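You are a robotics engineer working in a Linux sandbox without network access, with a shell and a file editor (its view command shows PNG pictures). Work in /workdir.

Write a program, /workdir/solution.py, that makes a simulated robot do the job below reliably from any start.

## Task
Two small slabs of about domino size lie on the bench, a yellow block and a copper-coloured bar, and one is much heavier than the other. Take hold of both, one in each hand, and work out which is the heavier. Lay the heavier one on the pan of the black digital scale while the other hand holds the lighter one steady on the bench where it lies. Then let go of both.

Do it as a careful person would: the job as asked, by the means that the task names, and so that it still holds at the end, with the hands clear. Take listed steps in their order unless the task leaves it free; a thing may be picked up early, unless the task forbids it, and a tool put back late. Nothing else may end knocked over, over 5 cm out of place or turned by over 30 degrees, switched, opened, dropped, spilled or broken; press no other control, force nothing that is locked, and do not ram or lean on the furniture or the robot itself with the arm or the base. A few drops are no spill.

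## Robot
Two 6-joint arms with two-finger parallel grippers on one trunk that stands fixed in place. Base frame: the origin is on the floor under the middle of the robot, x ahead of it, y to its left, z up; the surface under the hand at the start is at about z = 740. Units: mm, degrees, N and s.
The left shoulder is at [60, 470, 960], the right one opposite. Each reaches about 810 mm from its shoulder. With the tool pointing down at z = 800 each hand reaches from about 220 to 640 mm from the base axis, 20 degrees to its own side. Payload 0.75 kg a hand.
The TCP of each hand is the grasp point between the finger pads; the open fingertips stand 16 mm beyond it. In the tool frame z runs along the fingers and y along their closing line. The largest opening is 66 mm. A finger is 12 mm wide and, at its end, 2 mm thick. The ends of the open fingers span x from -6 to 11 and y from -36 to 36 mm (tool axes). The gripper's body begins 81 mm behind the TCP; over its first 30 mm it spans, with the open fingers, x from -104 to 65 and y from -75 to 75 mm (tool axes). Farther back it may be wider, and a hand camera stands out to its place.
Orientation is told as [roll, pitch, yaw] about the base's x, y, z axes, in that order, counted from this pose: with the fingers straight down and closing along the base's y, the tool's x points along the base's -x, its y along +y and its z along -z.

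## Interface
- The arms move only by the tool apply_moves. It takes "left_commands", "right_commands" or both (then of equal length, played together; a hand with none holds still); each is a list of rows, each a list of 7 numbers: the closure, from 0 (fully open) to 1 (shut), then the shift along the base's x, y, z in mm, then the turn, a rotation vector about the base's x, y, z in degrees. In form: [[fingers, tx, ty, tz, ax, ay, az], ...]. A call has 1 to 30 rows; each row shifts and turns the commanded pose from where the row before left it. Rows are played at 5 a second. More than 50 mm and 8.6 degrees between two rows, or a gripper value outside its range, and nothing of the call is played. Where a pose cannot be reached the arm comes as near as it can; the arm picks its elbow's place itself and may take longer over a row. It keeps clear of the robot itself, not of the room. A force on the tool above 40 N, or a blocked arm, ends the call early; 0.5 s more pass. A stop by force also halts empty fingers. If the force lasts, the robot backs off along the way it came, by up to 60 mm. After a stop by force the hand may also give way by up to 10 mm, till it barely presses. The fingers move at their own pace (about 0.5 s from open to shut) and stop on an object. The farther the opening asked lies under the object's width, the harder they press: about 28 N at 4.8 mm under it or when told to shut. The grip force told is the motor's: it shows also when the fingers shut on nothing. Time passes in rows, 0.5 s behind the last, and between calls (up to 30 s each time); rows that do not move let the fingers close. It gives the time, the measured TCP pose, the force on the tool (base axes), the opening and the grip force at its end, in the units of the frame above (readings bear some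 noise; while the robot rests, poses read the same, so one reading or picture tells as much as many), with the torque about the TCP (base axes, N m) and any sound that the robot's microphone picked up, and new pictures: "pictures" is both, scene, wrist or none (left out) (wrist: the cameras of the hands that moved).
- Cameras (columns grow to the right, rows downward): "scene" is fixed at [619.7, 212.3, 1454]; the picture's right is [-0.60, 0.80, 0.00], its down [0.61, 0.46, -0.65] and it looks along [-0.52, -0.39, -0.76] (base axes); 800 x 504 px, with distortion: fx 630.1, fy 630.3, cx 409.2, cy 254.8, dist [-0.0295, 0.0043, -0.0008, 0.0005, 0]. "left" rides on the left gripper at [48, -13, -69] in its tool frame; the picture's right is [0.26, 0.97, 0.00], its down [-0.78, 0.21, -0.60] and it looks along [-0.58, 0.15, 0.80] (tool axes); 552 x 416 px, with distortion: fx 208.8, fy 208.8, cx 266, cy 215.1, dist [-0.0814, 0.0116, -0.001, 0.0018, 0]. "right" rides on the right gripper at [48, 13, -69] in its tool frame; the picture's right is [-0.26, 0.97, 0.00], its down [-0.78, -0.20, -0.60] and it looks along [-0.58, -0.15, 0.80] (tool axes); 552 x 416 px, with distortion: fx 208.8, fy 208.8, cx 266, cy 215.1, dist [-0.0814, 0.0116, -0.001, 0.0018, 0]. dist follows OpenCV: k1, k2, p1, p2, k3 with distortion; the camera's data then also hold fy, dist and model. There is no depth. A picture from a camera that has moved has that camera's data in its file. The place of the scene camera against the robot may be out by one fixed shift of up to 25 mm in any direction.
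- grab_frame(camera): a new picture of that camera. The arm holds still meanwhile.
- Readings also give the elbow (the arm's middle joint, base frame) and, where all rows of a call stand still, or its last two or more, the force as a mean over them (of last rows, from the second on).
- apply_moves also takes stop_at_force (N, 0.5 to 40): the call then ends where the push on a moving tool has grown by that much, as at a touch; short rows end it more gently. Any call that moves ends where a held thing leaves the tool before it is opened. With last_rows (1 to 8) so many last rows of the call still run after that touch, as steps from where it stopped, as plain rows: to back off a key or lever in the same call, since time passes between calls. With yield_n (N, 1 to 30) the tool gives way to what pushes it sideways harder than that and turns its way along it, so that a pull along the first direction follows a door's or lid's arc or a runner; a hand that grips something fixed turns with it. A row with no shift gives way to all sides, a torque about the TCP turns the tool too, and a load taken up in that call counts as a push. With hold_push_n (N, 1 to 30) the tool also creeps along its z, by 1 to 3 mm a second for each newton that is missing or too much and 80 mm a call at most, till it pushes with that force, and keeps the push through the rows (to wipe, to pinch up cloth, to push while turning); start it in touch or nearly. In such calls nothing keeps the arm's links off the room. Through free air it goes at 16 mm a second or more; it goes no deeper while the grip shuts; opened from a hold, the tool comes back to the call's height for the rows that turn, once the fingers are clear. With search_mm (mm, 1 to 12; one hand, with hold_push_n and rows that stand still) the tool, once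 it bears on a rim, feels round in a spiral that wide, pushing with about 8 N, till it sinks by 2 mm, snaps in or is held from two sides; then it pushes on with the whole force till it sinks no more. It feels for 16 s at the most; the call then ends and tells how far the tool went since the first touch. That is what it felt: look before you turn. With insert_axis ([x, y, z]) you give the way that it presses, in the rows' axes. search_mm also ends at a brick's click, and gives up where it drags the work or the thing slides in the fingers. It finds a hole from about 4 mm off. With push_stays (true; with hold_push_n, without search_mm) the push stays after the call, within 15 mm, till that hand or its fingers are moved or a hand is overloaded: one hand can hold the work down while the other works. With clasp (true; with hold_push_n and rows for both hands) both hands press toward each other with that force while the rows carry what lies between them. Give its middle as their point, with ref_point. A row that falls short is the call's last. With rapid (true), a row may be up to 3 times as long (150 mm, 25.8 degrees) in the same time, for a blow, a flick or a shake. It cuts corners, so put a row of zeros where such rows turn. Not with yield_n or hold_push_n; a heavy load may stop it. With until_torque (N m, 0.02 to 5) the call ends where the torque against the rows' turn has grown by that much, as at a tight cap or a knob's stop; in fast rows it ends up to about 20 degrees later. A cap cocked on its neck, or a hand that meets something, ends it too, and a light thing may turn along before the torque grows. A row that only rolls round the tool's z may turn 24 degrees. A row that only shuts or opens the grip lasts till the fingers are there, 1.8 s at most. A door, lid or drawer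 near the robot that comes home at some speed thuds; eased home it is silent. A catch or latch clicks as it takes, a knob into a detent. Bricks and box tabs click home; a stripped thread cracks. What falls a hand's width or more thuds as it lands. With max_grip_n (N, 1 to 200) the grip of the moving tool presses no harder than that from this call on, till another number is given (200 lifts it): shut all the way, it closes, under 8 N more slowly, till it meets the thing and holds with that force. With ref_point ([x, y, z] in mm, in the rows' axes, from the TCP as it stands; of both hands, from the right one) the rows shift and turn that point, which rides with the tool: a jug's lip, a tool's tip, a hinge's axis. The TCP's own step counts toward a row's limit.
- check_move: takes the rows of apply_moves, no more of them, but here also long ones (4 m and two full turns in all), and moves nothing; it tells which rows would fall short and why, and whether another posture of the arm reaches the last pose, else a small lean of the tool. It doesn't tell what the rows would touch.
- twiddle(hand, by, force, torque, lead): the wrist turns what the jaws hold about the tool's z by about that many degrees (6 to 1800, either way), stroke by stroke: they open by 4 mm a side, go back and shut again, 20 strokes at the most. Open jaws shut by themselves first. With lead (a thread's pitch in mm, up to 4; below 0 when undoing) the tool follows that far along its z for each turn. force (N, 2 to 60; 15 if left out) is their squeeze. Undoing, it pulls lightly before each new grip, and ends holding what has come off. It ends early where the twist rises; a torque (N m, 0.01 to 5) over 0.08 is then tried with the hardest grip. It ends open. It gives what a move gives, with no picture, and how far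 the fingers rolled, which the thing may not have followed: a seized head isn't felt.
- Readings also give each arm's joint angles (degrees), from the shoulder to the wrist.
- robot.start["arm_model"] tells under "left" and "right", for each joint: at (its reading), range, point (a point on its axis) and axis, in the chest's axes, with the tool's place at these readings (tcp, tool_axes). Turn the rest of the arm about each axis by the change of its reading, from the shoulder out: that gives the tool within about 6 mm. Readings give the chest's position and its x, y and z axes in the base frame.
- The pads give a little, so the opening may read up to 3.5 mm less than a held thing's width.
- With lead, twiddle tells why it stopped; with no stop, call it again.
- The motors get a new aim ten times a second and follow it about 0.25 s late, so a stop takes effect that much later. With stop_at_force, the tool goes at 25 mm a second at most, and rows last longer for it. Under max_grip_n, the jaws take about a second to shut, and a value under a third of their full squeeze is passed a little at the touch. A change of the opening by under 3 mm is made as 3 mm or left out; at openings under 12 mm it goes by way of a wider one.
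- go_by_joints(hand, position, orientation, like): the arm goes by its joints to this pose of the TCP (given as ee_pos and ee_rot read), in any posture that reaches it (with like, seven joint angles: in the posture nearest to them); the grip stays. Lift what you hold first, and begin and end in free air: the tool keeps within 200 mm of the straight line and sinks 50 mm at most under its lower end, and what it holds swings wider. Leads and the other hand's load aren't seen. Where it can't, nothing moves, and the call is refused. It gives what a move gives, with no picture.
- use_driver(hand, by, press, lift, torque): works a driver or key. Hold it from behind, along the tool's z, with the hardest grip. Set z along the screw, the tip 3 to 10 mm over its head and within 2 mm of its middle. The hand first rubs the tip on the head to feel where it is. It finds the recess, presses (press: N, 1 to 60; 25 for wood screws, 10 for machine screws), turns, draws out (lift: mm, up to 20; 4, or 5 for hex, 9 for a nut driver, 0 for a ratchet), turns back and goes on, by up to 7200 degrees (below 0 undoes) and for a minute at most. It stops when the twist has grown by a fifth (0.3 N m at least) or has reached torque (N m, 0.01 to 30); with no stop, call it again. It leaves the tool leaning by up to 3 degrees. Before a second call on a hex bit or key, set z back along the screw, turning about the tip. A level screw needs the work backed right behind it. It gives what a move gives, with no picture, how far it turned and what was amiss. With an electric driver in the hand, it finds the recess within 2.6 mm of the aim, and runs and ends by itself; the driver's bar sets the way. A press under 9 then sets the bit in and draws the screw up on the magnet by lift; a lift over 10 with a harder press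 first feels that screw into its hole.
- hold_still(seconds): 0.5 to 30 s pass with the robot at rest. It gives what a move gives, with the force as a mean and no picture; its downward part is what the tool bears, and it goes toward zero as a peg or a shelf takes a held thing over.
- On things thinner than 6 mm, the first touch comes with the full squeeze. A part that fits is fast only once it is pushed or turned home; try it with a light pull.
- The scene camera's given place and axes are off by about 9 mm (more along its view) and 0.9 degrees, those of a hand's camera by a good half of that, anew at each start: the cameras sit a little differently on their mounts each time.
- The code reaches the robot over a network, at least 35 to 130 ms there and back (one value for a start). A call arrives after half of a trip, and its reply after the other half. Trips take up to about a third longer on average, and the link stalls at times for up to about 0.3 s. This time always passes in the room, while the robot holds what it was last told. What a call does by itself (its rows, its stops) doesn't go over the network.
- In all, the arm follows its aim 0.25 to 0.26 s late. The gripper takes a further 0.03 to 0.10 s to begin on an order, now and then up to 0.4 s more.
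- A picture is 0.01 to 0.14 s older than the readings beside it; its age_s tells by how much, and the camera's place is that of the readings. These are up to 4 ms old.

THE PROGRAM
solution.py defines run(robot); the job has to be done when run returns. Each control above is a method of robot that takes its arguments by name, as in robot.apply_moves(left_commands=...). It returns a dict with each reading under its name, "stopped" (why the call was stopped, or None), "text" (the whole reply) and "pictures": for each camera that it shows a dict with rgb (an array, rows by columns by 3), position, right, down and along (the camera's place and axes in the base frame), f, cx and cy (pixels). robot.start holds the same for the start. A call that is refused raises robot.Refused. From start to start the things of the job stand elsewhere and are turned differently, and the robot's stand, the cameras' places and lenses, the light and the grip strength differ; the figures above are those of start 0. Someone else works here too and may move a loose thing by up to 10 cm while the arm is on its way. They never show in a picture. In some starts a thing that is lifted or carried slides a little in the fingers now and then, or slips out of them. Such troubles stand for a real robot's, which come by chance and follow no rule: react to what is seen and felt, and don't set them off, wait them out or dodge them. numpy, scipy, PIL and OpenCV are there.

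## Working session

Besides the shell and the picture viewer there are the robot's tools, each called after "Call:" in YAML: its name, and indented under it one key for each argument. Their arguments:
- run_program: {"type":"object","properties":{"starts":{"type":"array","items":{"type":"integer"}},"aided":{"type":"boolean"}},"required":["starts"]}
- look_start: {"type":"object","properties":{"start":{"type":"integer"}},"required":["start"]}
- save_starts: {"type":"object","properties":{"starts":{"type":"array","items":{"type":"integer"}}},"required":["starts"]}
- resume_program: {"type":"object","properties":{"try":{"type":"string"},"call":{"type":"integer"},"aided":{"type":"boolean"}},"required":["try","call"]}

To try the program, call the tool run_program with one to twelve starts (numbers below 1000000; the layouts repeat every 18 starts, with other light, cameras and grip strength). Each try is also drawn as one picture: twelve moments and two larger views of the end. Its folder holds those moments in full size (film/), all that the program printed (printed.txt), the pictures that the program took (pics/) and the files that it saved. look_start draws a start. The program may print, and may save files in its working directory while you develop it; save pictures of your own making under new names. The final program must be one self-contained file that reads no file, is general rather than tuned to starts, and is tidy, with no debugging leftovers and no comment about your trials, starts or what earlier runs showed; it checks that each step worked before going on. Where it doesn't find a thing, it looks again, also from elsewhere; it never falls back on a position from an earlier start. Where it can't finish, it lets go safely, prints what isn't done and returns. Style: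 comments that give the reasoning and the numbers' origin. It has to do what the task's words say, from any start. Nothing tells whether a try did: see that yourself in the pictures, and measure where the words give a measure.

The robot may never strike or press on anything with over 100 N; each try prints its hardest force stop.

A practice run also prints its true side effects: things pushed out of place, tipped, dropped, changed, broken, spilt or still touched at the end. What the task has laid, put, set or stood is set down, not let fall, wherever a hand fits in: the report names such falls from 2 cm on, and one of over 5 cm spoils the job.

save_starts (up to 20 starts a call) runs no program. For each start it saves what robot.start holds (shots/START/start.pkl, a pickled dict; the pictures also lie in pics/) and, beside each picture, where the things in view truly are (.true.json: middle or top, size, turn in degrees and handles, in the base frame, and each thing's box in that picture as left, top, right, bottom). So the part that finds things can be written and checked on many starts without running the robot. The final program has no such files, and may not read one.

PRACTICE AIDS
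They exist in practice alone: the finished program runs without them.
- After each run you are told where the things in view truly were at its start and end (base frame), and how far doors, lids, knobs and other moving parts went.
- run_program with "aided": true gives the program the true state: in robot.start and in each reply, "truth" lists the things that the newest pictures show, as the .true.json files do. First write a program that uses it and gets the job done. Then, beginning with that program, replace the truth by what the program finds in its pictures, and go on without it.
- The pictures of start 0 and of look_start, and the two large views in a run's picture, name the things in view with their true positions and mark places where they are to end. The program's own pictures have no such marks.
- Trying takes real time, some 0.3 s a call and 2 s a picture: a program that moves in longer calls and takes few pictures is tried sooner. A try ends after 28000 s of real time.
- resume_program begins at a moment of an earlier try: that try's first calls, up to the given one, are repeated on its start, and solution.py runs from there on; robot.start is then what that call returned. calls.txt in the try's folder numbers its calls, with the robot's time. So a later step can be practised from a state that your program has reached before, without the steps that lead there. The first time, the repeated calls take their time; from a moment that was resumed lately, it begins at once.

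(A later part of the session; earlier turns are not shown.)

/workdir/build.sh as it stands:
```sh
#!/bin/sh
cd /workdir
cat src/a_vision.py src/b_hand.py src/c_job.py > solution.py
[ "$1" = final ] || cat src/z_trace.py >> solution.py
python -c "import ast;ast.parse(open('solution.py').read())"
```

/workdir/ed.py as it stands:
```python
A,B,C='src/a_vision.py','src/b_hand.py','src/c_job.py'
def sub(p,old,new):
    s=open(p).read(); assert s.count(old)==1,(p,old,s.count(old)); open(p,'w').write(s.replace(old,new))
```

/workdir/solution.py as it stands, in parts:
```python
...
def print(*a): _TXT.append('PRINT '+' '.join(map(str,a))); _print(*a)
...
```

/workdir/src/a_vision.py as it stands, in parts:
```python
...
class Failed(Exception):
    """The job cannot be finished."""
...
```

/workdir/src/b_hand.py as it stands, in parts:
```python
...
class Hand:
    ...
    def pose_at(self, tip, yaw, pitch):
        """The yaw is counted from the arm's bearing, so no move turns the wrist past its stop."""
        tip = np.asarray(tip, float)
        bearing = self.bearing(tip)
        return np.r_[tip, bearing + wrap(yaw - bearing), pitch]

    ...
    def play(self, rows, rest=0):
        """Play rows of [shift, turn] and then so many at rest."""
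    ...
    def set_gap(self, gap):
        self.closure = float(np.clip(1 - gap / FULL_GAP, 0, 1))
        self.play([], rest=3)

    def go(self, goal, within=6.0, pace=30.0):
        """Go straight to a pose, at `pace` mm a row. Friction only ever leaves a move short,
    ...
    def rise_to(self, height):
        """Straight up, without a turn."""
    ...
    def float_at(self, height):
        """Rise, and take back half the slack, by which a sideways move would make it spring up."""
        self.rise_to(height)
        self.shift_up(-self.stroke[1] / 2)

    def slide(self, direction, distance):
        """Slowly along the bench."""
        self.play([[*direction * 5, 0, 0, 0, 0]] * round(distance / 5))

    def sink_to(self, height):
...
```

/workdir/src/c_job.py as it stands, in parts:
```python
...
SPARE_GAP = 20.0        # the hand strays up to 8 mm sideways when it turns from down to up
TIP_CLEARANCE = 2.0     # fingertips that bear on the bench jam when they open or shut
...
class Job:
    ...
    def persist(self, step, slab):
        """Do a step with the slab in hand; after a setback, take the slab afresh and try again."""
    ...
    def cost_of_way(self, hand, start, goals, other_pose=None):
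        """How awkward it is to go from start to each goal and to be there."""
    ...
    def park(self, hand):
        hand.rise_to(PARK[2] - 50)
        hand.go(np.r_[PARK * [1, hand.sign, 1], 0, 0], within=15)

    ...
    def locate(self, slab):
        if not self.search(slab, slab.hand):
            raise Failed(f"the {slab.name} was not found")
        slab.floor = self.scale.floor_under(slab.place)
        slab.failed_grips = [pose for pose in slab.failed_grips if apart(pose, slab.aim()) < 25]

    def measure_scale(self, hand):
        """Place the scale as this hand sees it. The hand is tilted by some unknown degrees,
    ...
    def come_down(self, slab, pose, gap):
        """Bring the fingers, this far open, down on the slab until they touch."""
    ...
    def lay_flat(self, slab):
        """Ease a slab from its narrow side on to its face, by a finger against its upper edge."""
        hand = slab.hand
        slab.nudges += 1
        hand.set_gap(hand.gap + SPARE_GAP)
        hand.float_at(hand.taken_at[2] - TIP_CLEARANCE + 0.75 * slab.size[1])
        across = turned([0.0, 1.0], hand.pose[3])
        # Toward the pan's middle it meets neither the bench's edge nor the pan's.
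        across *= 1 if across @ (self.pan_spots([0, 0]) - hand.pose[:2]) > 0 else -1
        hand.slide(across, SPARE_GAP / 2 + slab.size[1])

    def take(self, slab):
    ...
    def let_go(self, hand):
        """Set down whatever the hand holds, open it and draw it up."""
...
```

```bash
cd /workdir && python - <<'EOF'
from ed import *
sub(B,'''    def slide(self, direction, distance):
        """Slowly along the bench."""
        self.play([[*direction * 5, 0, 0, 0, 0]] * round(distance / 5))
''','''    def slide(self, direction, distance, slope=0.0):
        """Slowly along the bench, 5 mm a row."""
        self.play([[*direction * 5, slope * 5, 0, 0, 0]] * round(distance / 5))
''')
sub(C,'''        """Ease a slab from its narrow side on to its face, by a finger against its upper edge."""
''','''        """Ease a slab from its narrow side on to its face. The finger rises as it pushes, along
        the arc that the slab tips in; a level push would only slide it."""
''')
sub(C,'''        hand.float_at(hand.taken_at[2] - TIP_CLEARANCE + 0.75 * slab.size[1])
''','''        hand.float_at(hand.taken_at[2] + 2)
''')
sub(C,'''        hand.slide(across, SPARE_GAP / 2 + slab.size[1])
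''','''        hand.slide(across, SPARE_GAP / 2 + slab.size[1], slope=0.55)
''')
EOF
cat > src/z_narrow.py <<'EOF'


# ---- development test: stand the bar on its narrow side first (not part of the final program)
_find=Job.find_things
def _narrow(self):
    _find(self)
    slab=self.bar; hand=slab.hand
    self.measure_scale(hand)
    for _ in range(3):
        try:
            self.locate(slab)
            poses=[hand.pose_at([*slab.place[:2],740],slab.place[2]+t,40) for t in(90,270)]
            pose=min(poses,key=lambda p:self.cost_of_way(hand,p+[0,0,100,0,0],p)+self.cost_of_way(hand,p,p-[0,0,0,0,72]))
            self.come_down(slab,pose,66)
            hand.rise_to(hand.height+3); hand.set_gap(0); hand.rise_to(hand.height+45)
            p=hand.pose; p[4]=-32; hand.go(p); p[2]-=25; hand.go(p,pace=10); self.let_go(hand); print('TEST stood up'); break
        except Setback as e: print('TEST',e); self.let_go(hand)
    self.park(hand)
Job.find_things=_narrow
def _stop(self):
    self.persist(lambda s:None,self.bar); print('TEST gap',self.bar.hand.gap); raise Failed('test over')
Job.take_both=_stop
EOF
./build.sh && cat src/z_narrow.py >> solution.py && awk 'length>100' src/a_vision.py src/b_hand.py src/c_job.py
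```

```text
(no output)
```

Call:
run_program:
  starts: [352,364,366,373,375,377]

```text
start 352: the program ran to its end; ended at 350 s after 341 calls; force stops 0; side effects: none; picture: runs/020_start352/film.png
truly, at the start (base frame, mm): beeswax block middle [297.0, 134.0, 747.0], turned 16.0 degrees; copper ingot middle [407.0, -282.0, 744.0], turned 29.0 degrees; kitchen scale pan top [408.0, -35.0, 758.0], turned -90.0 degrees; kitchen scale middle [390.0, -35.0, 749.0], turned -90.0 degrees; lid middle [588.0, -393.0, 1053.0], turned 90.0 degrees; kitchen scale tare button middle [304.0, -90.0, 759.0], slid to -0.0 (shut 0.0, open 2.0); water bottle middle [588.0, -393.0, 899.0], turned 90.0 degrees; red and yellow snack bag middle [663.0, -31.0, 753.0]; long plastic wrapper middle [605.0, -213.0, 743.0], its own corners [[644.0, -363.0, 746.0], [588.0, -60.0, 740.0], [563.0, -64.0, 742.0], [619.0, -366.0, 740.0]], 100% lying open; brass filigree ornament middle [647.0, -190.0, 749.0], turned 82.0 degrees; striped tissue pack middle [743.0, 41.0, 768.0]; flat file middle [678.0, -336.0, 748.0], turned 90.0 degrees; desk lamp middle [609.0, 455.0, 968.0], turned 90.0 degrees; steel parts cup middle [720.0, 285.0, 758.0], turned 90.0 degrees; borax bag middle [729.0, -176.0, 745.0]; black pin vice middle [670.0, -429.0, 752.0], turned 90.0 degrees
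truly, at the end (base frame, mm): beeswax block middle [297.0, 134.0, 747.0], turned 16.0 degrees; copper ingot middle [411.0, -268.0, 747.0], turned 13.0 degrees; kitchen scale pan top [408.0, -35.0, 758.0], turned -90.0 degrees; lid middle [588.0, -393.0, 1053.0], turned 90.0 degrees; water bottle middle [588.0, -393.0, 899.0], turned 90.0 degrees; desk lamp middle [609.0, 455.0, 968.0], turned 90.0 degrees; kitchen scale tare button middle [304.0, -90.0, 759.0], slid to -0.0 (shut 0.0, open 2.0); desk lamp switch middle [537.0, 502.0, 762.0], slid to -0.0 (shut 0.0, open 2.0); kitchen scale middle [390.0, -35.0, 749.0], turned -90.0 degrees; long plastic wrapper middle [605.0, -213.0, 743.0], its own corners [[644.0, -363.0, 746.0], [588.0, -60.0, 740.0], [563.0, -64.0, 742.0], [619.0, -366.0, 740.0]], 100% lying open
truly, parts that move: kitchen scale tare button slides from 0 (shut) to 2 (open) mm: -0 at the start, -0 to -0 on the way, -0 at the end; desk lamp switch slides from 0 (shut) to 2 (open) mm: -0 at the start, -0 to -0 on the way, -0 at the end; soldering tweezers leaf turns from 0 (shut) to 2 (open) degrees: -0 at the start, -0 to -0 on the way, -0 at the end
TEST stood up
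copper bar: it stood on its narrow side
copper bar: it stood on its narrow side
TEST gap 6.8
test over
not done: take hold of both slabs; tell which is heavier; lay the heavier on the scale; let go of the lighter
calls 341 t 349.6

start 364: the program ran to its end; ended at 132 s after 130 calls; force stops 0; side effects: none; picture: runs/020_start364/film.png
truly, at the start (base frame, mm): beeswax block middle [405.0, 246.0, 747.0], turned 109.0 degrees; copper ingot middle [310.0, -253.0, 744.0], turned -78.0 degrees; kitchen scale pan top [488.0, -50.0, 758.0], turned -90.0 degrees; kitchen scale tare button middle [384.0, -105.0, 759.0], slid to -0.0 (shut 0.0, open 2.0); kitchen scale middle [470.0, -50.0, 749.0], turned -90.0 degrees
truly, at the end (base frame, mm): beeswax block middle [405.0, 246.0, 747.0], turned 109.0 degrees; copper ingot middle [340.0, -204.0, 744.0], turned -82.0 degrees; kitchen scale pan top [488.0, -50.0, 758.0], turned -90.0 degrees; kitchen scale tare button middle [384.0, -105.0, 759.0], slid to -0.0 (shut 0.0, open 2.0); desk lamp middle [689.0, 440.0, 968.0], turned 90.0 degrees; kitchen scale middle [470.0, -50.0, 749.0], turned -90.0 degrees; desk lamp switch middle [617.0, 487.0, 762.0], slid to -0.0 (shut 0.0, open 2.0)
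truly, parts that move: kitchen scale tare button slides from 0 (shut) to 2 (open) mm: -0 at the start, -0 to -0 on the way, -0 at the end; desk lamp switch slides from 0 (shut) to 2 (open) mm: -0 at the start, -0 to -0 on the way, -0 at the end
TEST it is no longer seen where it lay
TEST it is no longer seen where it lay
TEST it is no longer seen where it lay
TEST gap 13.0
test over
not done: take hold of both slabs; tell which is heavier; lay the heavier on the scale; let go of the lighter
calls 130 t 132.2

start 366: the program ran to its end; ended at 176 s after 189 calls; force stops 0; side effects: none; picture: runs/020_start366/film.png
truly, at the start (base frame, mm): beeswax block middle [300.0, 241.0, 747.0], turned 96.0 degrees; copper ingot middle [365.0, -192.0, 744.0], turned 79.0 degrees; kitchen scale pan top [390.0, 0.0, 758.0], turned -90.0 degrees; kitchen scale tare button middle [286.0, -55.0, 759.0], slid to -0.0 (shut 0.0, open 2.0); kitchen scale middle [372.0, 0.0, 749.0], turned -90.0 degrees; desk lamp middle [591.0, 490.0, 968.0], turned 90.0 degrees; water bottle middle [638.0, -393.0, 899.0], turned 90.0 degrees; long plastic wrapper middle [655.0, -213.0, 743.0], its own corners [[694.0, -363.0, 746.0], [638.0, -60.0, 740.0], [613.0, -64.0, 742.0], [669.0, -366.0, 740.0]], 100% lying open; steel parts cup middle [702.0, 320.0, 758.0], turned 90.0 degrees
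truly, at the end (base frame, mm): beeswax block middle [300.0, 241.0, 747.0], turned 96.0 degrees; copper ingot middle [292.0, -165.0, 744.0], turned 65.0 degrees; kitchen scale pan top [390.0, 0.0, 758.0], turned -90.0 degrees; desk lamp middle [591.0, 490.0, 968.0], turned 90.0 degrees; lid middle [638.0, -393.0, 1053.0], turned 90.0 degrees; kitchen scale tare button middle [286.0, -55.0, 759.0], slid to -0.0 (shut 0.0, open 2.0); water bottle middle [638.0, -393.0, 899.0], turned 90.0 degrees; kitchen scale middle [372.0, 0.0, 749.0], turned -90.0 degrees
truly, parts that move: kitchen scale tare button slides from 0 (shut) to 2 (open) mm: -0 at the start, -0 to -0 on the way, -0 at the end
TEST it is no longer seen where it lay
TEST the fingers did not meet the surface (z = 755)
TEST the fingers did not meet the surface (z = 755)
TEST gap 12.9
test over
not done: take hold of both slabs; tell which is heavier; lay the heavier on the scale; let go of the lighter
calls 189 t 176.1

start 373: the program ran to its end; ended at 280 s after 311 calls; force stops 3, the hardest at 40 N; side effects: none; picture: runs/020_start373/film.png
truly, at the start (base frame, mm): beeswax block middle [430.0, 243.0, 747.0], turned -41.0 degrees; copper ingot middle [467.0, -184.0, 744.0], turned -77.0 degrees; kitchen scale pan top [459.0, 0.0, 758.0], turned -90.0 degrees; kitchen scale tare button middle [355.0, -55.0, 759.0], slid to -0.0 (shut 0.0, open 2.0); kitchen scale middle [441.0, 0.0, 749.0], turned -90.0 degrees; desk lamp middle [660.0, 490.0, 968.0], turned 90.0 degrees
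truly, at the end (base frame, mm): beeswax block middle [430.0, 243.0, 747.0], turned -41.0 degrees; copper ingot middle [512.0, -181.0, 744.0], turned -70.0 degrees; kitchen scale pan top [459.0, 0.0, 758.0], turned -90.0 degrees; kitchen scale tare button middle [355.0, -55.0, 759.0], slid to -0.0 (shut 0.0, open 2.0); desk lamp middle [660.0, 490.0, 968.0], turned 90.0 degrees; desk lamp switch middle [588.0, 537.0, 762.0], slid to -0.0 (shut 0.0, open 2.0); kitchen scale middle [441.0, 0.0, 749.0], turned -90.0 degrees
truly, parts that move: kitchen scale tare button slides from 0 (shut) to 2 (open) mm: -0 at the start, -0 to -0 on the way, -0 at the end; desk lamp switch slides from 0 (shut) to 2 (open) mm: -0 at the start, -0 to -0 on the way, -0 at the end
TEST the right arm was stopped: stopped in row 11 (right hand): the force on the tool passed its limit at 40 N (the readings are from after the stop); the commanded pose is now the measured one
TEST the right arm was stopped: stopped in row 10 (right hand): the force on the tool passed its limit at 40 N (the readings are from after the stop); the commanded pose is now the measured one
TEST the right arm was stopped: stopped in row 11 (right hand): the force on the tool passed its limit at 40 N (the readings are from after the stop); the commanded pose is now the measured one
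TEST gap 13.3
test over
not done: take hold of both slabs; tell which is heavier; lay the heavier on the scale; let go of the lighter
calls 311 t 279.5

start 375: the program ran to its end; ended at 149 s after 153 calls; force stops 0; side effects: none; picture: runs/020_start375/film.png
truly, at the start (base frame, mm): beeswax block middle [377.0, 123.0, 747.0], turned 114.0 degrees; copper ingot middle [396.0, -262.0, 744.0], turned -25.0 degrees; kitchen scale pan top [481.0, -50.0, 758.0], turned -90.0 degrees; kitchen scale middle [463.0, -50.0, 749.0], turned -90.0 degrees; kitchen scale tare button middle [377.0, -105.0, 759.0], slid to -0.0 (shut 0.0, open 2.0); lid middle [738.0, -443.0, 1053.0], turned 90.0 degrees; desk lamp middle [682.0, 440.0, 968.0], turned 90.0 degrees; water bottle middle [738.0, -443.0, 899.0], turned 90.0 degrees
truly, at the end (base frame, mm): beeswax block middle [377.0, 123.0, 747.0], turned 114.0 degrees; copper ingot middle [374.0, -247.0, 744.0], turned -31.0 degrees; kitchen scale pan top [481.0, -50.0, 758.0], turned -90.0 degrees; kitchen scale tare button middle [377.0, -105.0, 759.0], slid to -0.0 (shut 0.0, open 2.0); desk lamp middle [682.0, 440.0, 968.0], turned 90.0 degrees; kitchen scale middle [463.0, -50.0, 749.0], turned -90.0 degrees; desk lamp switch middle [610.0, 487.0, 762.0], slid to -0.0 (shut 0.0, open 2.0)
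truly, parts that move: kitchen scale tare button slides from 0 (shut) to 2 (open) mm: -0 at the start, -0 to -0 on the way, -0 at the end; desk lamp switch slides from 0 (shut) to 2 (open) mm: -0 at the start, -0 to -0 on the way, -0 at the end
TEST stood up
TEST gap 13.3
test over
not done: take hold of both slabs; tell which is heavier; lay the heavier on the scale; let go of the lighter
calls 153 t 148.7

start 377: the program ran to its end; ended at 121 s after 123 calls; force stops 0; side effects: none; picture: runs/020_start377/film.png
truly, at the start (base frame, mm): beeswax block middle [359.0, 209.0, 747.0], turned 180.0 degrees; copper ingot middle [334.0, -232.0, 744.0], turned -77.0 degrees; kitchen scale pan top [414.0, -50.0, 758.0], turned -90.0 degrees; kitchen scale tare button middle [310.0, -105.0, 759.0], slid to -0.0 (shut 0.0, open 2.0); kitchen scale middle [396.0, -50.0, 749.0], turned -90.0 degrees; desk lamp middle [615.0, 440.0, 968.0], turned 90.0 degrees; steel parts cup middle [726.0, 270.0, 758.0], turned 90.0 degrees; long plastic wrapper middle [755.0, -263.0, 743.0], its own corners [[794.0, -412.0, 746.0], [738.0, -109.0, 740.0], [713.0, -113.0, 742.0], [770.0, -416.0, 740.0]], 100% lying open
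truly, at the end (base frame, mm): beeswax block middle [359.0, 209.0, 747.0], turned 180.0 degrees; copper ingot middle [334.0, -231.0, 744.0], turned -79.0 degrees; kitchen scale pan top [414.0, -50.0, 758.0], turned -90.0 degrees; desk lamp middle [615.0, 440.0, 968.0], turned 90.0 degrees; kitchen scale tare button middle [310.0, -105.0, 759.0], slid to -0.0 (shut 0.0, open 2.0); desk lamp switch middle [543.0, 487.0, 762.0], slid to -0.0 (shut 0.0, open 2.0); kitchen scale middle [396.0, -50.0, 749.0], turned -90.0 degrees
truly, parts that move: kitchen scale tare button slides from 0 (shut) to 2 (open) mm: -0 at the start, -0 to -0 on the way, -0 at the end; desk lamp switch slides from 0 (shut) to 2 (open) mm: -0 at the start, -0 to -0 on the way, -0 at the end
TEST it is no longer seen where it lay
TEST it is no longer seen where it lay
TEST it is no longer seen where it lay
TEST gap 13.0
test over
not done: take hold of both slabs; tell which is heavier; lay the heavier on the scale; let go of the lighter
calls 123 t 120.8
```

```bash
cd /workdir && cat build.sh && wc -l src/*.py && cat src/c_job.py
```

```text
#!/bin/sh
cd /workdir
cat src/a_vision.py src/b_hand.py src/c_job.py > solution.py
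[ "$1" = final ] || cat src/z_trace.py >> solution.py
python -c "import ast;ast.parse(open('solution.py').read())"
  410 src/a_vision.py
  223 src/b_hand.py
  504 src/c_job.py
   17 src/z_drop.py
   18 src/z_misc.py
   22 src/z_narrow.py
   42 src/z_stand.py
   45 src/z_trace.py
 1281 total


# ------------------------------------------------------------------- the job

PARK = np.array([300.0, 330.0, BENCH_Z + 250])  # on the hand's own side, clear of the work
TRIES = 10              # for each step: a slab may be moved, or slip, several times running
SPARE_GAP = 20.0        # the hand strays up to 8 mm sideways when it turns from down to up
TIP_CLEARANCE = 2.0     # fingertips that bear on the bench jam when they open or shut
DEEPEST = BENCH_Z - 15  # the bench is felt above this, for all the error in the read pose
HEFT_HEIGHT = 7.0       # surely off the bench, yet a slab that slips out stays where it lay
CARRY_CLEARANCE = 15.0  # over the pan: the arm may sag 10 mm, and a slab that slips falls little
# (turn from the arm's bearing, pitch) of successive looks; a new slant moves the lamp's glare.
SLANTS = ((0, 15), (-50, 28), (50, 28), (0, 0), (0, 32))


def cheapest(options):
    return min(options, key=lambda option: option[0])


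class Job:
    def __init__(self, robot):
        self.robot = robot
        self.readings = dict(robot.start)
        self.hands = [Hand(robot, self.readings, side) for side in ("left", "right")]
        self.block = Slab("yellow block", BLOCK_SIZE, View.yellow)
        self.bar = Slab("copper bar", BAR_SIZE, View.copper)
        self.scale = Scale()
        self.scale_in_scene = None
        # Metal is the likelier to be heavy, so its hand gets ready for the pan; hefting decides.
        self.heavier, self.lighter = self.bar, self.block
        self.compared = False
        self.to_do = ["find the things", "take hold of both slabs", "tell which is heavier",
                      "lay the heavier on the scale", "let go of the lighter"]

    def carry_out(self):
        for stage in (self.find_things, self.take_both, self.compare,
                      self.lay_heavier, self.release_lighter):
            stage()
            self.to_do.pop(0)

    def persist(self, step, slab):
        """Do a step with the slab in hand; after a setback, take the slab afresh and try again."""
        for _ in range(TRIES):
            try:
                if not slab.hand.holds():
                    self.take(slab)
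                return step(slab)
            except Setback as setback:
                print(f"{slab.name}: {setback}")
                was_shut = slab.hand.closure == 1
                self.let_go(slab.hand)
                if was_shut:  # so it will be found below the hand
                    slab.place = slab.hand.pose[[0, 1, 3]]
                    slab.floor = self.scale.floor_under(slab.place)
        raise Failed(f"no success with the {slab.name} in {TRIES} tries")

    # Choosing poses

    def other(self, hand):
        return self.hands[hand is self.hands[0]]

    def cost_of_way(self, hand, start, goals, other_pose=None):
        """How awkward it is to go from start to each goal and to be there."""
        other = self.other(hand)
        others = other.limb(other.pose if other_pose is None else other_pose)[0]
        awkward = hand.awkwardness(between(start, goals), others)
        cost = awkward[..., -1] + 0.3 * awkward.max(-1) + np.abs(goals - start)[..., 3] / 900
        # The cameras give no depth, so tall things are kept clear of by staying over the part
        # of the bench that the job itself takes up: no farther ahead than the scale's far edge.
        far_edge = ZONE[0][1] - 120 if self.scale.place is None else self.pan_spots([0, 0])[0] + 90
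        ahead = (hand.limb(goals)[0][..., 0] + HAND_BALLS[:, 3]).max(-1)
        return cost + np.minimum(excess(ahead, far_edge - 30, far_edge + 40), 20)

    def lookout(self, hand, target, height, slant):
        """A pose this high over the target that has it in the clear part of the picture."""
        bearing = hand.bearing(target)
        angles = grid(bearing + np.arange(-100, 101, 25), range(0, 41, 4))
        poses = np.hstack([np.zeros((len(angles), 3)), angles])
        rotations = orientation(poses)
        sight = rotations @ [-0.1, 0, 1]  # midway between the picture's top and the fingertips
        to_tip = rotations @ (TIP - CAMERA)
        poses[:, :3] = target - sight * (to_tip[:, 2:] - height) / sight[:, 2:] + to_tip
        wanted = np.array(SLANTS[slant % len(SLANTS)]) + [bearing, 0]
        cost = self.cost_of_way(hand, hand.pose, poses)
        cost += (((angles - wanted) / [60, 20]) ** 2).sum(1)
        # The line of sight has to pass the stand's edge by a slab's half length.
        passing = target[0] + sight[:, 0] / sight[:, 2] * (STAND_Z - target[2])
        cost += np.minimum(excess(passing, STAND_X + 40, STAND_X + 25), 20)
        return poses[np.argmin(cost)] if cost.min() < 100 else None

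    def pan_spots(self, offsets):
        return to_base(self.scale.place, PAN_MIDDLE + np.asarray(offsets))

    def plan_laying(self, hand, pitch, start=None, other_pose=None):
        """The best pose over the pan for a hand that holds at this pitch, and its cost."""
        # 28 mm off the middle, the bar's end is still 17 mm inside the pan.
        bearing = hand.bearing(self.pan_spots([0, 0]))
        options = grid((-28, 0, 28), (-28, 0, 28), bearing + np.arange(-120, 121, 15))
        tips = at_height(self.pan_spots(options[:, :2]), self.scale.floor + CARRY_CLEARANCE)
        poses = np.column_stack([tips, options[:, 2], np.full(len(options), pitch)])
        cost = self.cost_of_way(hand, poses if start is None else start, poses, other_pose)
        cost += 0.2 * ((options[:, :2] / 28) ** 2).sum(1)
        return poses[np.argmin(cost)], cost.min()

    def ways_down(self, slab, turns):
        """[(cost, pose, turn), ...] of coming down on a slab, turned so against its length."""
        hand, ways = slab.hand, []
        # Beyond these pitches the hand's body comes within 40 mm of the bench.
        for turn, pitch in itertools.product(turns, range(-25, 36, 5)):
            pose = hand.pose_at([*slab.aim()[:2], slab.floor], slab.place[2] + turn, pitch)
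            cost = self.cost_of_way(hand, pose + [0, 0, 100, 0, 0], pose)
            cost += abs(pose[3] - hand.pose[3]) / 900
            # Upright is safest. Leaning back puts the bracket low, and is only for want of room.
            cost += (pitch / 35) ** 2 + 2 * (pitch < 0)
            if cost < 100:
                ways.append((cost, pose, turn))
        return ways

    def plan_grip(self, slab):
        """The best pose to take a slab in and its size between the fingers then; or None."""
        hand, carrier = slab.hand, self.heavier.hand
        options = []
        for cost, pose, turn in self.ways_down(slab, (0, 90, 180, 270)):
            by_its_ends = turn % 180 > 0
            if by_its_ends and abs(to_local(slab.place, pose[:2])[0]) > 3:
                continue
            width = slab.size[0 if by_its_ends else 1]
            cost += 1.5 * by_its_ends
            for failed in slab.failed_grips:  # try another way than before
                cost += abs(wrap(pose[3] - failed[3], 180)) < 30
                cost += np.linalg.norm((pose - failed)[3:]) < 12
            # The pitch cannot change once the slab is held, so it has to suit the pan as well.
            if hand is carrier:
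                cost += self.plan_laying(hand, pose[4])[1]
            elif carrier.holds():
                cost += self.plan_laying(carrier, carrier.pose[4], other_pose=pose)[1]
            if slab.floor == BENCH_Z:
                # At the height of the scale's edge a finger is 10 mm thick and 20 wide.
                reach = min(width + SPARE_GAP, FULL_GAP) / 2 + 10
                fingers = to_base(pose[[0, 1, 3]], grid((-10, 10), (-reach, reach)))
                cost += min(excess(self.scale.beyond(fingers).min(), 4, -4), 6)
            if cost < 100:
                options.append((cost, pose, width))
        return cheapest(options)[1:] if options else None

    # Finding

    def scene(self):
        self.readings.update(self.robot.grab_frame(camera="scene"))
        return View(self.readings["pictures"]["scene"])

    def park(self, hand):
        hand.rise_to(PARK[2] - 50)
        hand.go(np.r_[PARK * [1, hand.sign, 1], 0, 0], within=15)

    def guesses(self, thing, hand):
        """Where to look: its last place, where the scene camera has it, then all over the bench."""
        last = thing.place
        if last is not None:
            yield last
        seen = thing.find(self.scene())
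        for place in (seen, seen, last):
            if place is not None:
                yield place
        spots = grid((260, 360, 460), hand.sign * np.array([350, 200, 50, -100]))
        centre = next(place for place in (seen, last, [330, hand.sign * 50]) if place is not None)
        yield from [*spots[np.argsort(np.linalg.norm(spots - centre[:2], axis=1))]] * 2

    def search(self, thing, hand):
        """Find a thing with a hand's camera, from high enough to see 15 cm round the guess."""
        hand.rise_to(thing.floor + 120)
        for slant, guess in enumerate(self.guesses(thing, hand)):
            pose = self.lookout(hand, np.r_[guess[:2], thing.floor], 160, slant)
            if pose is None:
                continue
            hand.go(pose, within=15)
            place = thing.find(hand.look(), guess, 170)
            if place is not None:
                thing.place = place
                return True
        return False

    def locate(self, slab):
        if not self.search(slab, slab.hand):
            raise Failed(f"the {slab.name} was not found")
        slab.floor = self.scale.floor_under(slab.place)
        slab.failed_grips = [pose for pose in slab.failed_grips if apart(pose, slab.aim()) < 25]

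    def measure_scale(self, hand):
        """Place the scale as this hand sees it. The hand is tilted by some unknown degrees,
        which tell less the nearer the fingertips are, so the last look is from close by."""
        if not self.search(self.scale, hand):
            raise Failed("the scale was not found")
        for slant in range(len(SLANTS)):
            pose = self.lookout(hand, np.r_[self.scale.place[:2], self.scale.floor], 90, slant)
            if pose is not None:
                hand.go(pose, within=12)
                place = self.scale.find(hand.look(), self.scale.place, CLOSE_BY)
                if place is not None:
                    self.scale.place = place
                    break
        hand.rise_to(self.scale.floor + 120)

    def follow_scale(self):
        """If the scene camera sees that the scale was moved, move its known place likewise."""
        then = self.scale_in_scene
        now = None if then is None else self.scale.find(self.scene(), then, 120)
        if now is None or apart(now, then) < 15 or abs(now[2] - then[2]) > 45:
            return False
        self.scale.place = self.scale.place + now - then
        self.scale_in_scene = now
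        return True

    def find_things(self):
        first_shots = [hand.shot(self.robot.start["pictures"][hand.side]) for hand in self.hands]
        for hand, first_shot in zip(self.hands, first_shots):
            self.park(hand)
            hand.set_gap(FULL_GAP)
            hand.mount_error = mount_error([first_shot, hand.photograph()])

        view = self.scene()
        self.scale.place = self.scale.find(view)
        for slab in (self.block, self.bar):
            slab.place = slab.find(view)
            for hand in self.hands:
                if slab.place is None:
                    self.search(slab, hand)
                    self.park(hand)
            if slab.place is None:
                raise Failed(f"the {slab.name} was not found")
        left_to_right = sorted((self.block, self.bar), key=lambda slab: -slab.place[1])
        for hand, slab in zip(self.hands, left_to_right):
            slab.hand = hand

    # Taking hold and letting go

    def follow(self, slab):
        place = slab.find(slab.hand.look(), slab.place, CLOSE_BY)
        if place is None:
            raise Setback("it is no longer seen where it lay")
        slab.place = place

    def check_between_fingers(self, slab):
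        self.follow(slab)
        along, across = to_local(slab.hand.pose[[0, 1, 3]], slab.aim()[:2])
        if abs(along) > 12 or abs(across) > SPARE_GAP / 2:
            raise Setback("it does not lie between the fingers")

    def come_down(self, slab, pose, gap):
        """Bring the fingers, this far open, down on the slab until they touch."""
        hand = slab.hand
        # Beside the scale a finger may come down on its edge, so heights are counted from that.
        top = self.scale.floor_under(pose, reach=FULL_GAP / 2 + 5)
        if gap == 0:
            top = max(top, slab.floor + slab.size[2])
        # Each look is nearer and so truer; it also shows if someone has moved the slab.
        for height, within in ((100, 10), (55, 6), (30, 4)):
            pose[2] = top + height
            hand.go(pose, within)
            last_yaw = slab.place[2]
            self.follow(slab)
            pose[:2] = slab.aim()[:2]
            pose[3] += wrap(slab.place[2] - last_yaw, 180)
        hand.set_gap(gap)
        hand.go(pose, within=2.5)
        pose[2] = top + 15
        hand.go(pose, within=3, pace=8)
        # A pitched hand feels the surface up to 10 mm early: by a fingertip's corner and its tilt.
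        if not hand.sink_to(DEEPEST)[0] or hand.height > top + 12:
            raise Setback(f"the fingers did not meet the surface (z = {hand.height:.0f})")

    def draw_clear(self, slab, direction):
        """Slide a slab a little way, with the shut fingertips on its top."""
        hand, ways = slab.hand, self.ways_down(slab, range(0, 360, 15))
        if not ways:
            raise Failed(f"the {slab.name} lies out of the {hand.side} hand's reach")
        self.come_down(slab, cheapest(ways)[1], gap=0)  # the touch leaves a push of about 10 N
        hand.slide(direction, 40)  # less than the 5 cm that would count as out of place
        slab.place[:2] = hand.pose[:2]
        self.let_go(hand)
        self.locate(slab)

    def make_room(self, slab):
        """Draw a slab away from the scale or the stand where they are in the fingers' way.
        The lighter is to stay where it lies, so it is shifted only when nothing else helps."""
        if 0 < self.scale.beyond(slab.place[:2]) < 30:  # what an open finger needs
            if slab is self.heavier or slab.failed_grips:
                self.draw_clear(slab, self.scale.away(slab.place))
        elif slab.place[0] < STAND_X + 75:  # the hand's half width
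            if slab.failed_grips or self.plan_grip(slab) is None:
                self.draw_clear(slab, np.array([1.0, 0.0]))

    def lay_flat(self, slab):
        """Ease a slab from its narrow side on to its face. The finger rises as it pushes, along
        the arc that the slab tips in; a level push would only slide it."""
        hand = slab.hand
        slab.nudges += 1
        hand.set_gap(hand.gap + SPARE_GAP)
        hand.float_at(hand.taken_at[2] + 2)
        across = turned([0.0, 1.0], hand.pose[3])
        # Toward the pan's middle it meets neither the bench's edge nor the pan's.
        across *= 1 if across @ (self.pan_spots([0, 0]) - hand.pose[:2]) > 0 else -1
        hand.slide(across, SPARE_GAP / 2 + slab.size[1], slope=0.55)

    def take(self, slab):
        hand = slab.hand
        if slab is self.heavier:
            self.measure_scale(hand)
        self.locate(slab)
        self.make_room(slab)
        if slab is self.heavier:
            self.scale_in_scene = self.scale.find(self.scene(), self.scale.place, 100)
        grip = self.plan_grip(slab)
        if grip is None:
            raise Setback(f"the {hand.side} hand has no way to take it for the job")
        pose, width = grip
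        slab.failed_grips.append(pose.copy())  # until it has come off
        self.come_down(slab, pose, width + SPARE_GAP)
        slab.floor = self.scale.floor if hand.height > BENCH_Z + 12 else BENCH_Z

        # Lifting off and coming back shows how long a command a heft needs in this posture.
        hand.taken_at = hand.pose + [0, 0, TIP_CLEARANCE, 0, 0]
        hand.rise_to(hand.taken_at[2] + HEFT_HEIGHT + 1)
        top = hand.height
        command = hand.sink_to(hand.taken_at[2])[1]
        hand.stroke = command, command - (top - hand.height)
        self.check_between_fingers(slab)
        if not self.compared:
            slab.tare = np.mean([self.heft(hand) for _ in range(3)])
            self.check_between_fingers(slab)

        hand.set_gap(0)
        if not hand.holds() or hand.gap > width + 5:
            raise Setback(f"the fingers shut to {hand.gap:.0f} mm")
        slab.failed_grips.pop()
        if hand.gap < slab.size[2] + 1.5 and slab.nudges < 2:
            self.lay_flat(slab)
            raise Setback("it stood on its narrow side")

    def take_both(self):
        for slab in (self.heavier, self.lighter):
            self.persist(lambda slab: None, slab)

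    def let_go(self, hand):
        """Set down whatever the hand holds, open it and draw it up."""
        try:
            if hand.holds():
                hand.sink_to(DEEPEST)
            self.release(hand)
        except Setback as setback:
            print(setback)
        hand.rise_to(hand.height + 100 if hand.height < BENCH_Z + 60 else BENCH_Z + 120)
        hand.set_gap(FULL_GAP)

    def release(self, hand):
        """Stop pressing, open just enough, and rise clear of the slab."""
        if hand.height < self.scale.floor + CARRY_CLEARANCE:
            hand.ease_off(0.5)
        if hand.closure == 1:
            hand.set_gap(hand.gap + SPARE_GAP)
        hand.rise_to(hand.height + 30)

    # Weighing

    def heft(self, hand):
        """Lift the hand a little and return the upward force that it reads there.

        Friction adds some 10 N to the reading, twenty times a slab's weight, but adds the same
        each time the same lift is made. So the same lift with the empty hand serves as tare.
        """
        command, slack = hand.stroke
        hand.shift_up(command, rest=16)
        force = hand.read("mean force")[2]
        hand.shift_up(-slack)
        hand.sink_to(hand.taken_at[2])
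        if hand.height > hand.taken_at[2] + 2.5:
            raise Setback("it has slid down in the fingers")
        return force

    def weigh(self, slab):
        slab.weights.append(slab.tare - self.heft(slab.hand))

    def heft_both(self):
        """By how many times its own doubt the slab taken for the heavier outweighs the other."""
        slabs = (self.heavier, self.lighter)
        for slab in slabs:
            slab.weights = []
        for lifts in range(1, 6):
            for slab in slabs:
                self.persist(self.weigh, slab)
            # A lift's reading scatters by about 0.15 N; each of the two tares is a mean of three.
            doubt = 0.15 * np.sqrt(2 / lifts + 2 / 3)
            lead = (np.median(slabs[0].weights) - np.median(slabs[1].weights)) / doubt
            if lifts > 1 and abs(lead) > 2:
                break
        print("hefted:", ", ".join(f"{s.name} {np.median(s.weights):.2f} N" for s in slabs))
        return lead

    def compare(self):
        lead = self.heft_both()
        if lead < 1:  # no clear answer, or a surprising one: make sure with fresh grips and tares
            for hand in self.hands:
                self.let_go(hand)
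            self.take_both()
            lead = (lead + self.heft_both()) / np.sqrt(2)
        self.compared = True
        if lead < -2:
            self.heavier, self.lighter = self.lighter, self.heavier
            self.let_go(self.heavier.hand)  # to take it afresh, in a way that suits the pan
        elif lead < 1:
            print("hefting does not tell the two apart; the metal is taken to be the heavier")

    # Laying

    def steady(self, slab):
        """Hold the slab lightly down on the bench."""
        if not slab.hand.sink_to(DEEPEST)[0]:
            raise Setback("the bench is not felt under it")
        slab.hand.ease_off(slab.hand.friction + 4)

    def carry(self, hand, goal):
        """Go level in short legs, so that a sag is put right before it grows."""
        start = hand.pose
        legs = np.ceil(max(apart(goal, start) / 45, abs(goal[3] - start[3]) / 30, 1))
        for pose in between(start, goal, int(legs)):
            hand.go(np.r_[pose[:2], goal[2], pose[3:]], within=10, pace=15)
            hand.rise_to(goal[2] - 3)

    def lay(self, slab):
        hand = slab.hand
        level = hand.taken_at[2] + self.scale.floor - slab.floor  # as this hand will feel the pan
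        height = level + CARRY_CLEARANCE
        self.follow_scale()
        hand.float_at(height)
        for _ in range(3):
            start = hand.pose
            goal, cost = self.plan_laying(hand, start[4], start)
            if cost > 100:
                raise Setback("the pan cannot be reached with this grip")
            goal[2] = height
            if self.scale.beyond(start[:2]) > 0:
                # Come in over the scale's side, well away from the button on its front.
                (_, side), (depth, _) = to_local(self.scale.place, [start[:2], goal[:2]])
                beside = BODY_HALF[1] + BAR_SIZE[0] / 2
                gate = to_base(self.scale.place, [depth, np.clip(side, -beside, beside)])
                self.carry(hand, np.r_[gate, goal[2:]])
            self.carry(hand, goal)
            hand.go(goal, within=5)
            if not self.follow_scale():
                break
        if not self.lighter.hand.holds():
            self.persist(self.steady, self.lighter)
        if not hand.sink_to(level - SCALE_HEIGHT / 2)[0]:
            # What is down there is unknown, so the slab goes back to where it was taken.
            hand.rise_to(height)
            self.carry(hand, np.r_[hand.taken_at[:2], height, hand.taken_at[3:]])
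            raise Setback("the pan is not felt under it")
        slab.place, slab.floor = hand.pose[[0, 1, 3]], self.scale.floor
        self.release(hand)
        self.check_on_pan(slab)

    def look_after_release(self, slab):
        slab.hand.set_gap(FULL_GAP)
        try:
            self.follow(slab)
        except Setback:
            self.locate(slab)

    def check_on_pan(self, slab):
        """Look afresh at both the slab and the scale."""
        self.look_after_release(slab)
        self.measure_scale(slab.hand)
        corners = to_base(slab.place, grid((-0.5, 0.5), (-0.5, 0.5)) * slab.size[:2])
        if self.scale.beyond(corners, PAN_MIDDLE, PAN_HALF).max() > 5:
            raise Setback("it does not lie wholly on the pan")

    def lay_heavier(self):
        self.persist(self.steady, self.lighter)
        self.persist(self.lay, self.heavier)
        self.park(self.heavier.hand)

    def release_lighter(self):
        self.release(self.lighter.hand)
        self.look_after_release(self.lighter)
        self.park(self.lighter.hand)

    def withdraw(self):
        """After a failure: leave nothing in the hands, and the hands clear."""
        for hand in self.hands:
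            try:
                self.let_go(hand)
                self.park(hand)
            except (Setback, self.robot.Refused) as trouble:
                print(f"the {hand.side} hand could not withdraw: {trouble}")


def run(robot):
    job = Job(robot)
    try:
        job.carry_out()
        print(f"done: the {job.heavier.name} lies on the scale")
    except (Failed, Setback, robot.Refused) as trouble:
        print(f"{trouble}\nnot done: {'; '.join(job.to_do)}")
        job.withdraw()
```

```bash
cd /workdir && cat src/b_hand.py
```

```text
# -------------------------------------------------------------------- moving
#
# A "pose" is [x, y, z, yaw, pitch] of the fingertips. At pitch 0 the fingers point down;
# above 0 they point partly along the yaw, so both tips stay at one height.


def orientation(poses):
    """The tool's axes, as columns, for poses [..., 5]."""
    angles = (poses[..., 3:] * [1, -1]).reshape(-1, 2)
    turn = Rotation.from_euler("ZY", angles, degrees=True).as_matrix()
    return (turn * FINGERS_DOWN).reshape(poses.shape[:-1] + (3, 3))


def excess(value, fine, limit):
    """0 while the value is on the easy side of `fine`, rising to 1 at the limit and on."""
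    return np.maximum((value - fine) / (limit - fine), 0) ** 2


def between(start, goals, count=6):
    """Poses along the straight ways from start to the goals: [..., count, 5]."""
    shares = np.linspace(0, 1, count + 1)[1:, None]
    return start[..., None, :] + (goals - start)[..., None, :] * shares


class Hand:
    """One arm. Its joints are soft and stick, so the tool rests up to a centimetre from its
    command; every move is therefore asked for as the way still to go from the read pose."""

    def __init__(self, robot, readings, side):
        self.robot, self.readings, self.side = robot, readings, side
        self.sign = 1 if side == "left" else -1
        self.shoulder = SHOULDER * [1, self.sign, 1]
        self.closure = 1 - min(self.gap / FULL_GAP, 1)
        self.mount_error = np.zeros(3)
        self.drag = []        # the pushes read while sinking freely in this posture
        self.stroke = None    # (command, slack in it) that lifts the hand for hefting
        self.taken_at = None  # the pose in which it took hold

    # Readings

    def read(self, name):
        return np.asarray(self.readings[f"{self.side}_{name}"], float)

    @property
    def rotation(self):
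        turn = Rotation.from_euler("xyz", self.read("ee_rot"), degrees=True)
        return turn.as_matrix() * FINGERS_DOWN

    @property
    def pose(self):
        rotation = self.rotation
        ahead = -rotation[:, 0]
        yaw, pitch = np.degrees([np.arctan2(ahead[1], ahead[0]), np.arcsin(ahead[2])])
        return self.pose_at(self.read("ee_pos") + rotation @ TIP, yaw, pitch)

    @property
    def height(self):
        return self.pose[2]

    @property
    def gap(self):
        return float(self.read("finger_gap"))

    @property
    def push(self):
        """The upward force read on the tool, friction included."""
        return self.read("contact_force")[2]

    @property
    def friction(self):
        """What the push reads when the hand sinks through free air: 4 to 8 N, by posture."""
        return np.median(self.drag[-5:]) if self.drag else 8.0

    def holds(self):
        return self.closure == 1 and self.gap > 4  # the bar's thinnest side reads 4.5 at least

    def shot(self, picture):
        rotation = self.rotation
        return View(picture, rotation @ self.mount_error), self.read("ee_pos"), rotation, self.gap

    def photograph(self):
        self.readings.update(self.robot.grab_frame(camera=self.side))
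        return self.shot(self.readings["pictures"][self.side])

    def look(self):
        view, tcp, rotation, gap = self.photograph()
        for side in (-1, 1):
            view.hide(tcp + finger_corners(gap, side, 1.6) @ rotation.T)
        return view

    # Geometry

    def bearing(self, points):
        away = points[..., :2] - self.shoulder[:2]
        return np.degrees(np.arctan2(away[..., 1], away[..., 0]))

    def pose_at(self, tip, yaw, pitch):
        """The yaw is counted from the arm's bearing, so no move turns the wrist past its stop."""
        tip = np.asarray(tip, float)
        bearing = self.bearing(tip)
        return np.r_[tip, bearing + wrap(yaw - bearing), pitch]

    def limb(self, poses):
        """The balls of the hand [..., ball, 3], the wrist and the elbow, at these poses."""
        axes = np.swapaxes(orientation(poses), -1, -2)
        balls = poses[..., None, :3] + (HAND_BALLS[:, :3] - TIP) @ axes
        wrist = balls[..., -1, :]
        span = wrist - self.shoulder
        length = np.linalg.norm(span, axis=-1, keepdims=True)
        up = [0, 0, 1] - span * span[..., 2:] / length ** 2
        up /= np.linalg.norm(up, axis=-1, keepdims=True)
        elbow = self.shoulder + span / 2 + up * np.sqrt(np.maximum(LINK ** 2 - length ** 2 / 4, 0))
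        return balls, wrist, elbow

    def awkwardness(self, poses, others):
        """0 for an easy pose, over 100 for one past a limit. `others`: the other hand's balls."""
        balls, wrist, elbow = self.limb(poses)
        radii = HAND_BALLS[:, 3]
        forearm = (wrist - elbow) / np.linalg.norm(wrist - elbow, axis=-1, keepdims=True)
        bend = np.degrees(np.arccos(np.clip((forearm * orientation(poses)[..., 2]).sum(-1), -1, 1)))
        room = np.linalg.norm(balls[..., None, :] - others, axis=-1) - radii - radii[:, None]
        stand = np.maximum(balls[..., 0] - STAND_X, balls[..., 2] - STAND_Z) - radii
        strains = np.array([
            excess(np.linalg.norm(wrist - self.shoulder, axis=-1), 530, 590),  # straight at 606
            excess(bend, 30, 8) + excess(bend, 105, 122),  # a straight wrist spins; stop at 126
            excess(np.abs(poses[..., 3] - self.bearing(wrist)), 110, 165),     # stop at 175
            excess(room.min((-1, -2)), 50, 5),
            excess(stand.min(-1), 35, 0)])
        # The stand counts threefold: the arm will not go nearer, and an aim may shift by 10 mm.
        return strains.sum(0) + 2 * strains[-1] + 100 * (strains.max(0) > 1)

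    # Moves

    def play(self, rows, rest=0):
        """Play rows of [shift, turn] and then so many at rest."""
        held = len(rows) > 0 and self.holds()
        rows = [[self.closure, *map(float, row)] for row in [*rows, *[np.zeros(6)] * rest]]
        self.readings.update(self.robot.apply_moves(**{f"{self.side}_commands": rows}))
        if held and not self.holds():
            raise Setback(f"the {self.side} hand lost what it held")
        if self.readings["stopped"]:
            raise Setback(f"the {self.side} arm was stopped: {self.readings['stopped']}")

    def shift_up(self, by, rest=0):
        rows = int(abs(by) // 45) + 1  # a row may be 50 mm long
        self.play([[0, 0, by / rows, 0, 0, 0]] * rows, rest)

    def set_gap(self, gap):
        self.closure = float(np.clip(1 - gap / FULL_GAP, 0, 1))
        self.play([], rest=3)

    def go(self, goal, within=6.0, pace=30.0):
        """Go straight to a pose, at `pace` mm a row. Friction only ever leaves a move short,
        so asking for the remainder again and again closes in without overshooting."""
        self.drag = []
        for _ in range(10):
            start = self.pose
            distance, angle = np.linalg.norm((goal - start)[:3]), np.linalg.norm((goal - start)[3:])
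            if distance < within and angle < 3:
                return
            # A call may have 30 rows, and a row may turn by 8.6 degrees.
            way = between(start, goal, int(np.ceil(max(distance / pace, angle / 7))))[:30]
            rotations = np.tile(self.rotation, (len(way) + 1, 1, 1))
            if angle > 2:
                rotations[1:] = orientation(way)
            tcps = np.vstack([start[:3], way[:, :3]]) - rotations @ TIP
            turns = Rotation.from_matrix(rotations[1:] @ np.swapaxes(rotations[:-1], 1, 2))
            turns = turns.as_rotvec(degrees=True)
            turns[0] *= min(1, 8.4 / max(np.linalg.norm(turns[0]), 1))  # it also takes out any roll
            self.play(np.hstack([np.diff(tcps, axis=0), turns]))
            if self.push > 20:  # twice the most that friction gives
                raise Setback(f"the {self.side} hand meets something on its way")
        if np.linalg.norm((goal - self.pose)[:3]) > within + 6:
            raise Setback(f"the {self.side} hand does not get to {np.round(goal)}")

    def rise_to(self, height):
        """Straight up, without a turn."""
        for _ in range(12):
            step = min(height - self.height, 150)
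            if step < 1.5:
                return
            rows = int(np.ceil(step / 25))
            self.play([[0, 0, max(step, 3) / rows, 0, 0, 0]] * rows)

    def float_at(self, height):
        """Rise, and take back half the slack, by which a sideways move would make it spring up."""
        self.rise_to(height)
        self.shift_up(-self.stroke[1] / 2)

    def slide(self, direction, distance, slope=0.0):
        """Slowly along the bench, 5 mm a row."""
        self.play([[*direction * 5, slope * 5, 0, 0, 0]] * round(distance / 5))

    def sink_to(self, height):
        """Straight down in small steps. Returns (whether it was stopped short, the command).

        Friction reads as a push of several newtons, so a touch is told by the tool standing
        still for two steps while the push grows beyond what it was in free air.
        """
        heights, total = [self.height], 0.0
        while self.height > height + 0.4 and total < heights[0] - height + 50:
            # With the push below 0 the joints' slack is still being taken up.
            step = 3.0 if self.push < 0 else float(np.clip(self.height - height, 0.8, 1.6))
            self.shift_up(-step)
            total += step
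            heights.append(self.height)
            grown = self.push - self.friction
            still = len(heights) > 2 and heights[-3] - heights[-1] < 0.8
            if grown > 11 or (still and grown > 6):
                return True, total
            if heights[-2] - heights[-1] > 0.6 * step and self.push > 3:
                self.drag.append(self.push)
        return False, total

    def ease_off(self, push):
        """Take back the command until the hand reads no more than this push, or lifts."""
        start = self.height
        for _ in range(15):
            if self.push < push or self.height > start + 0.5:
                return
            self.shift_up(2.0)
```

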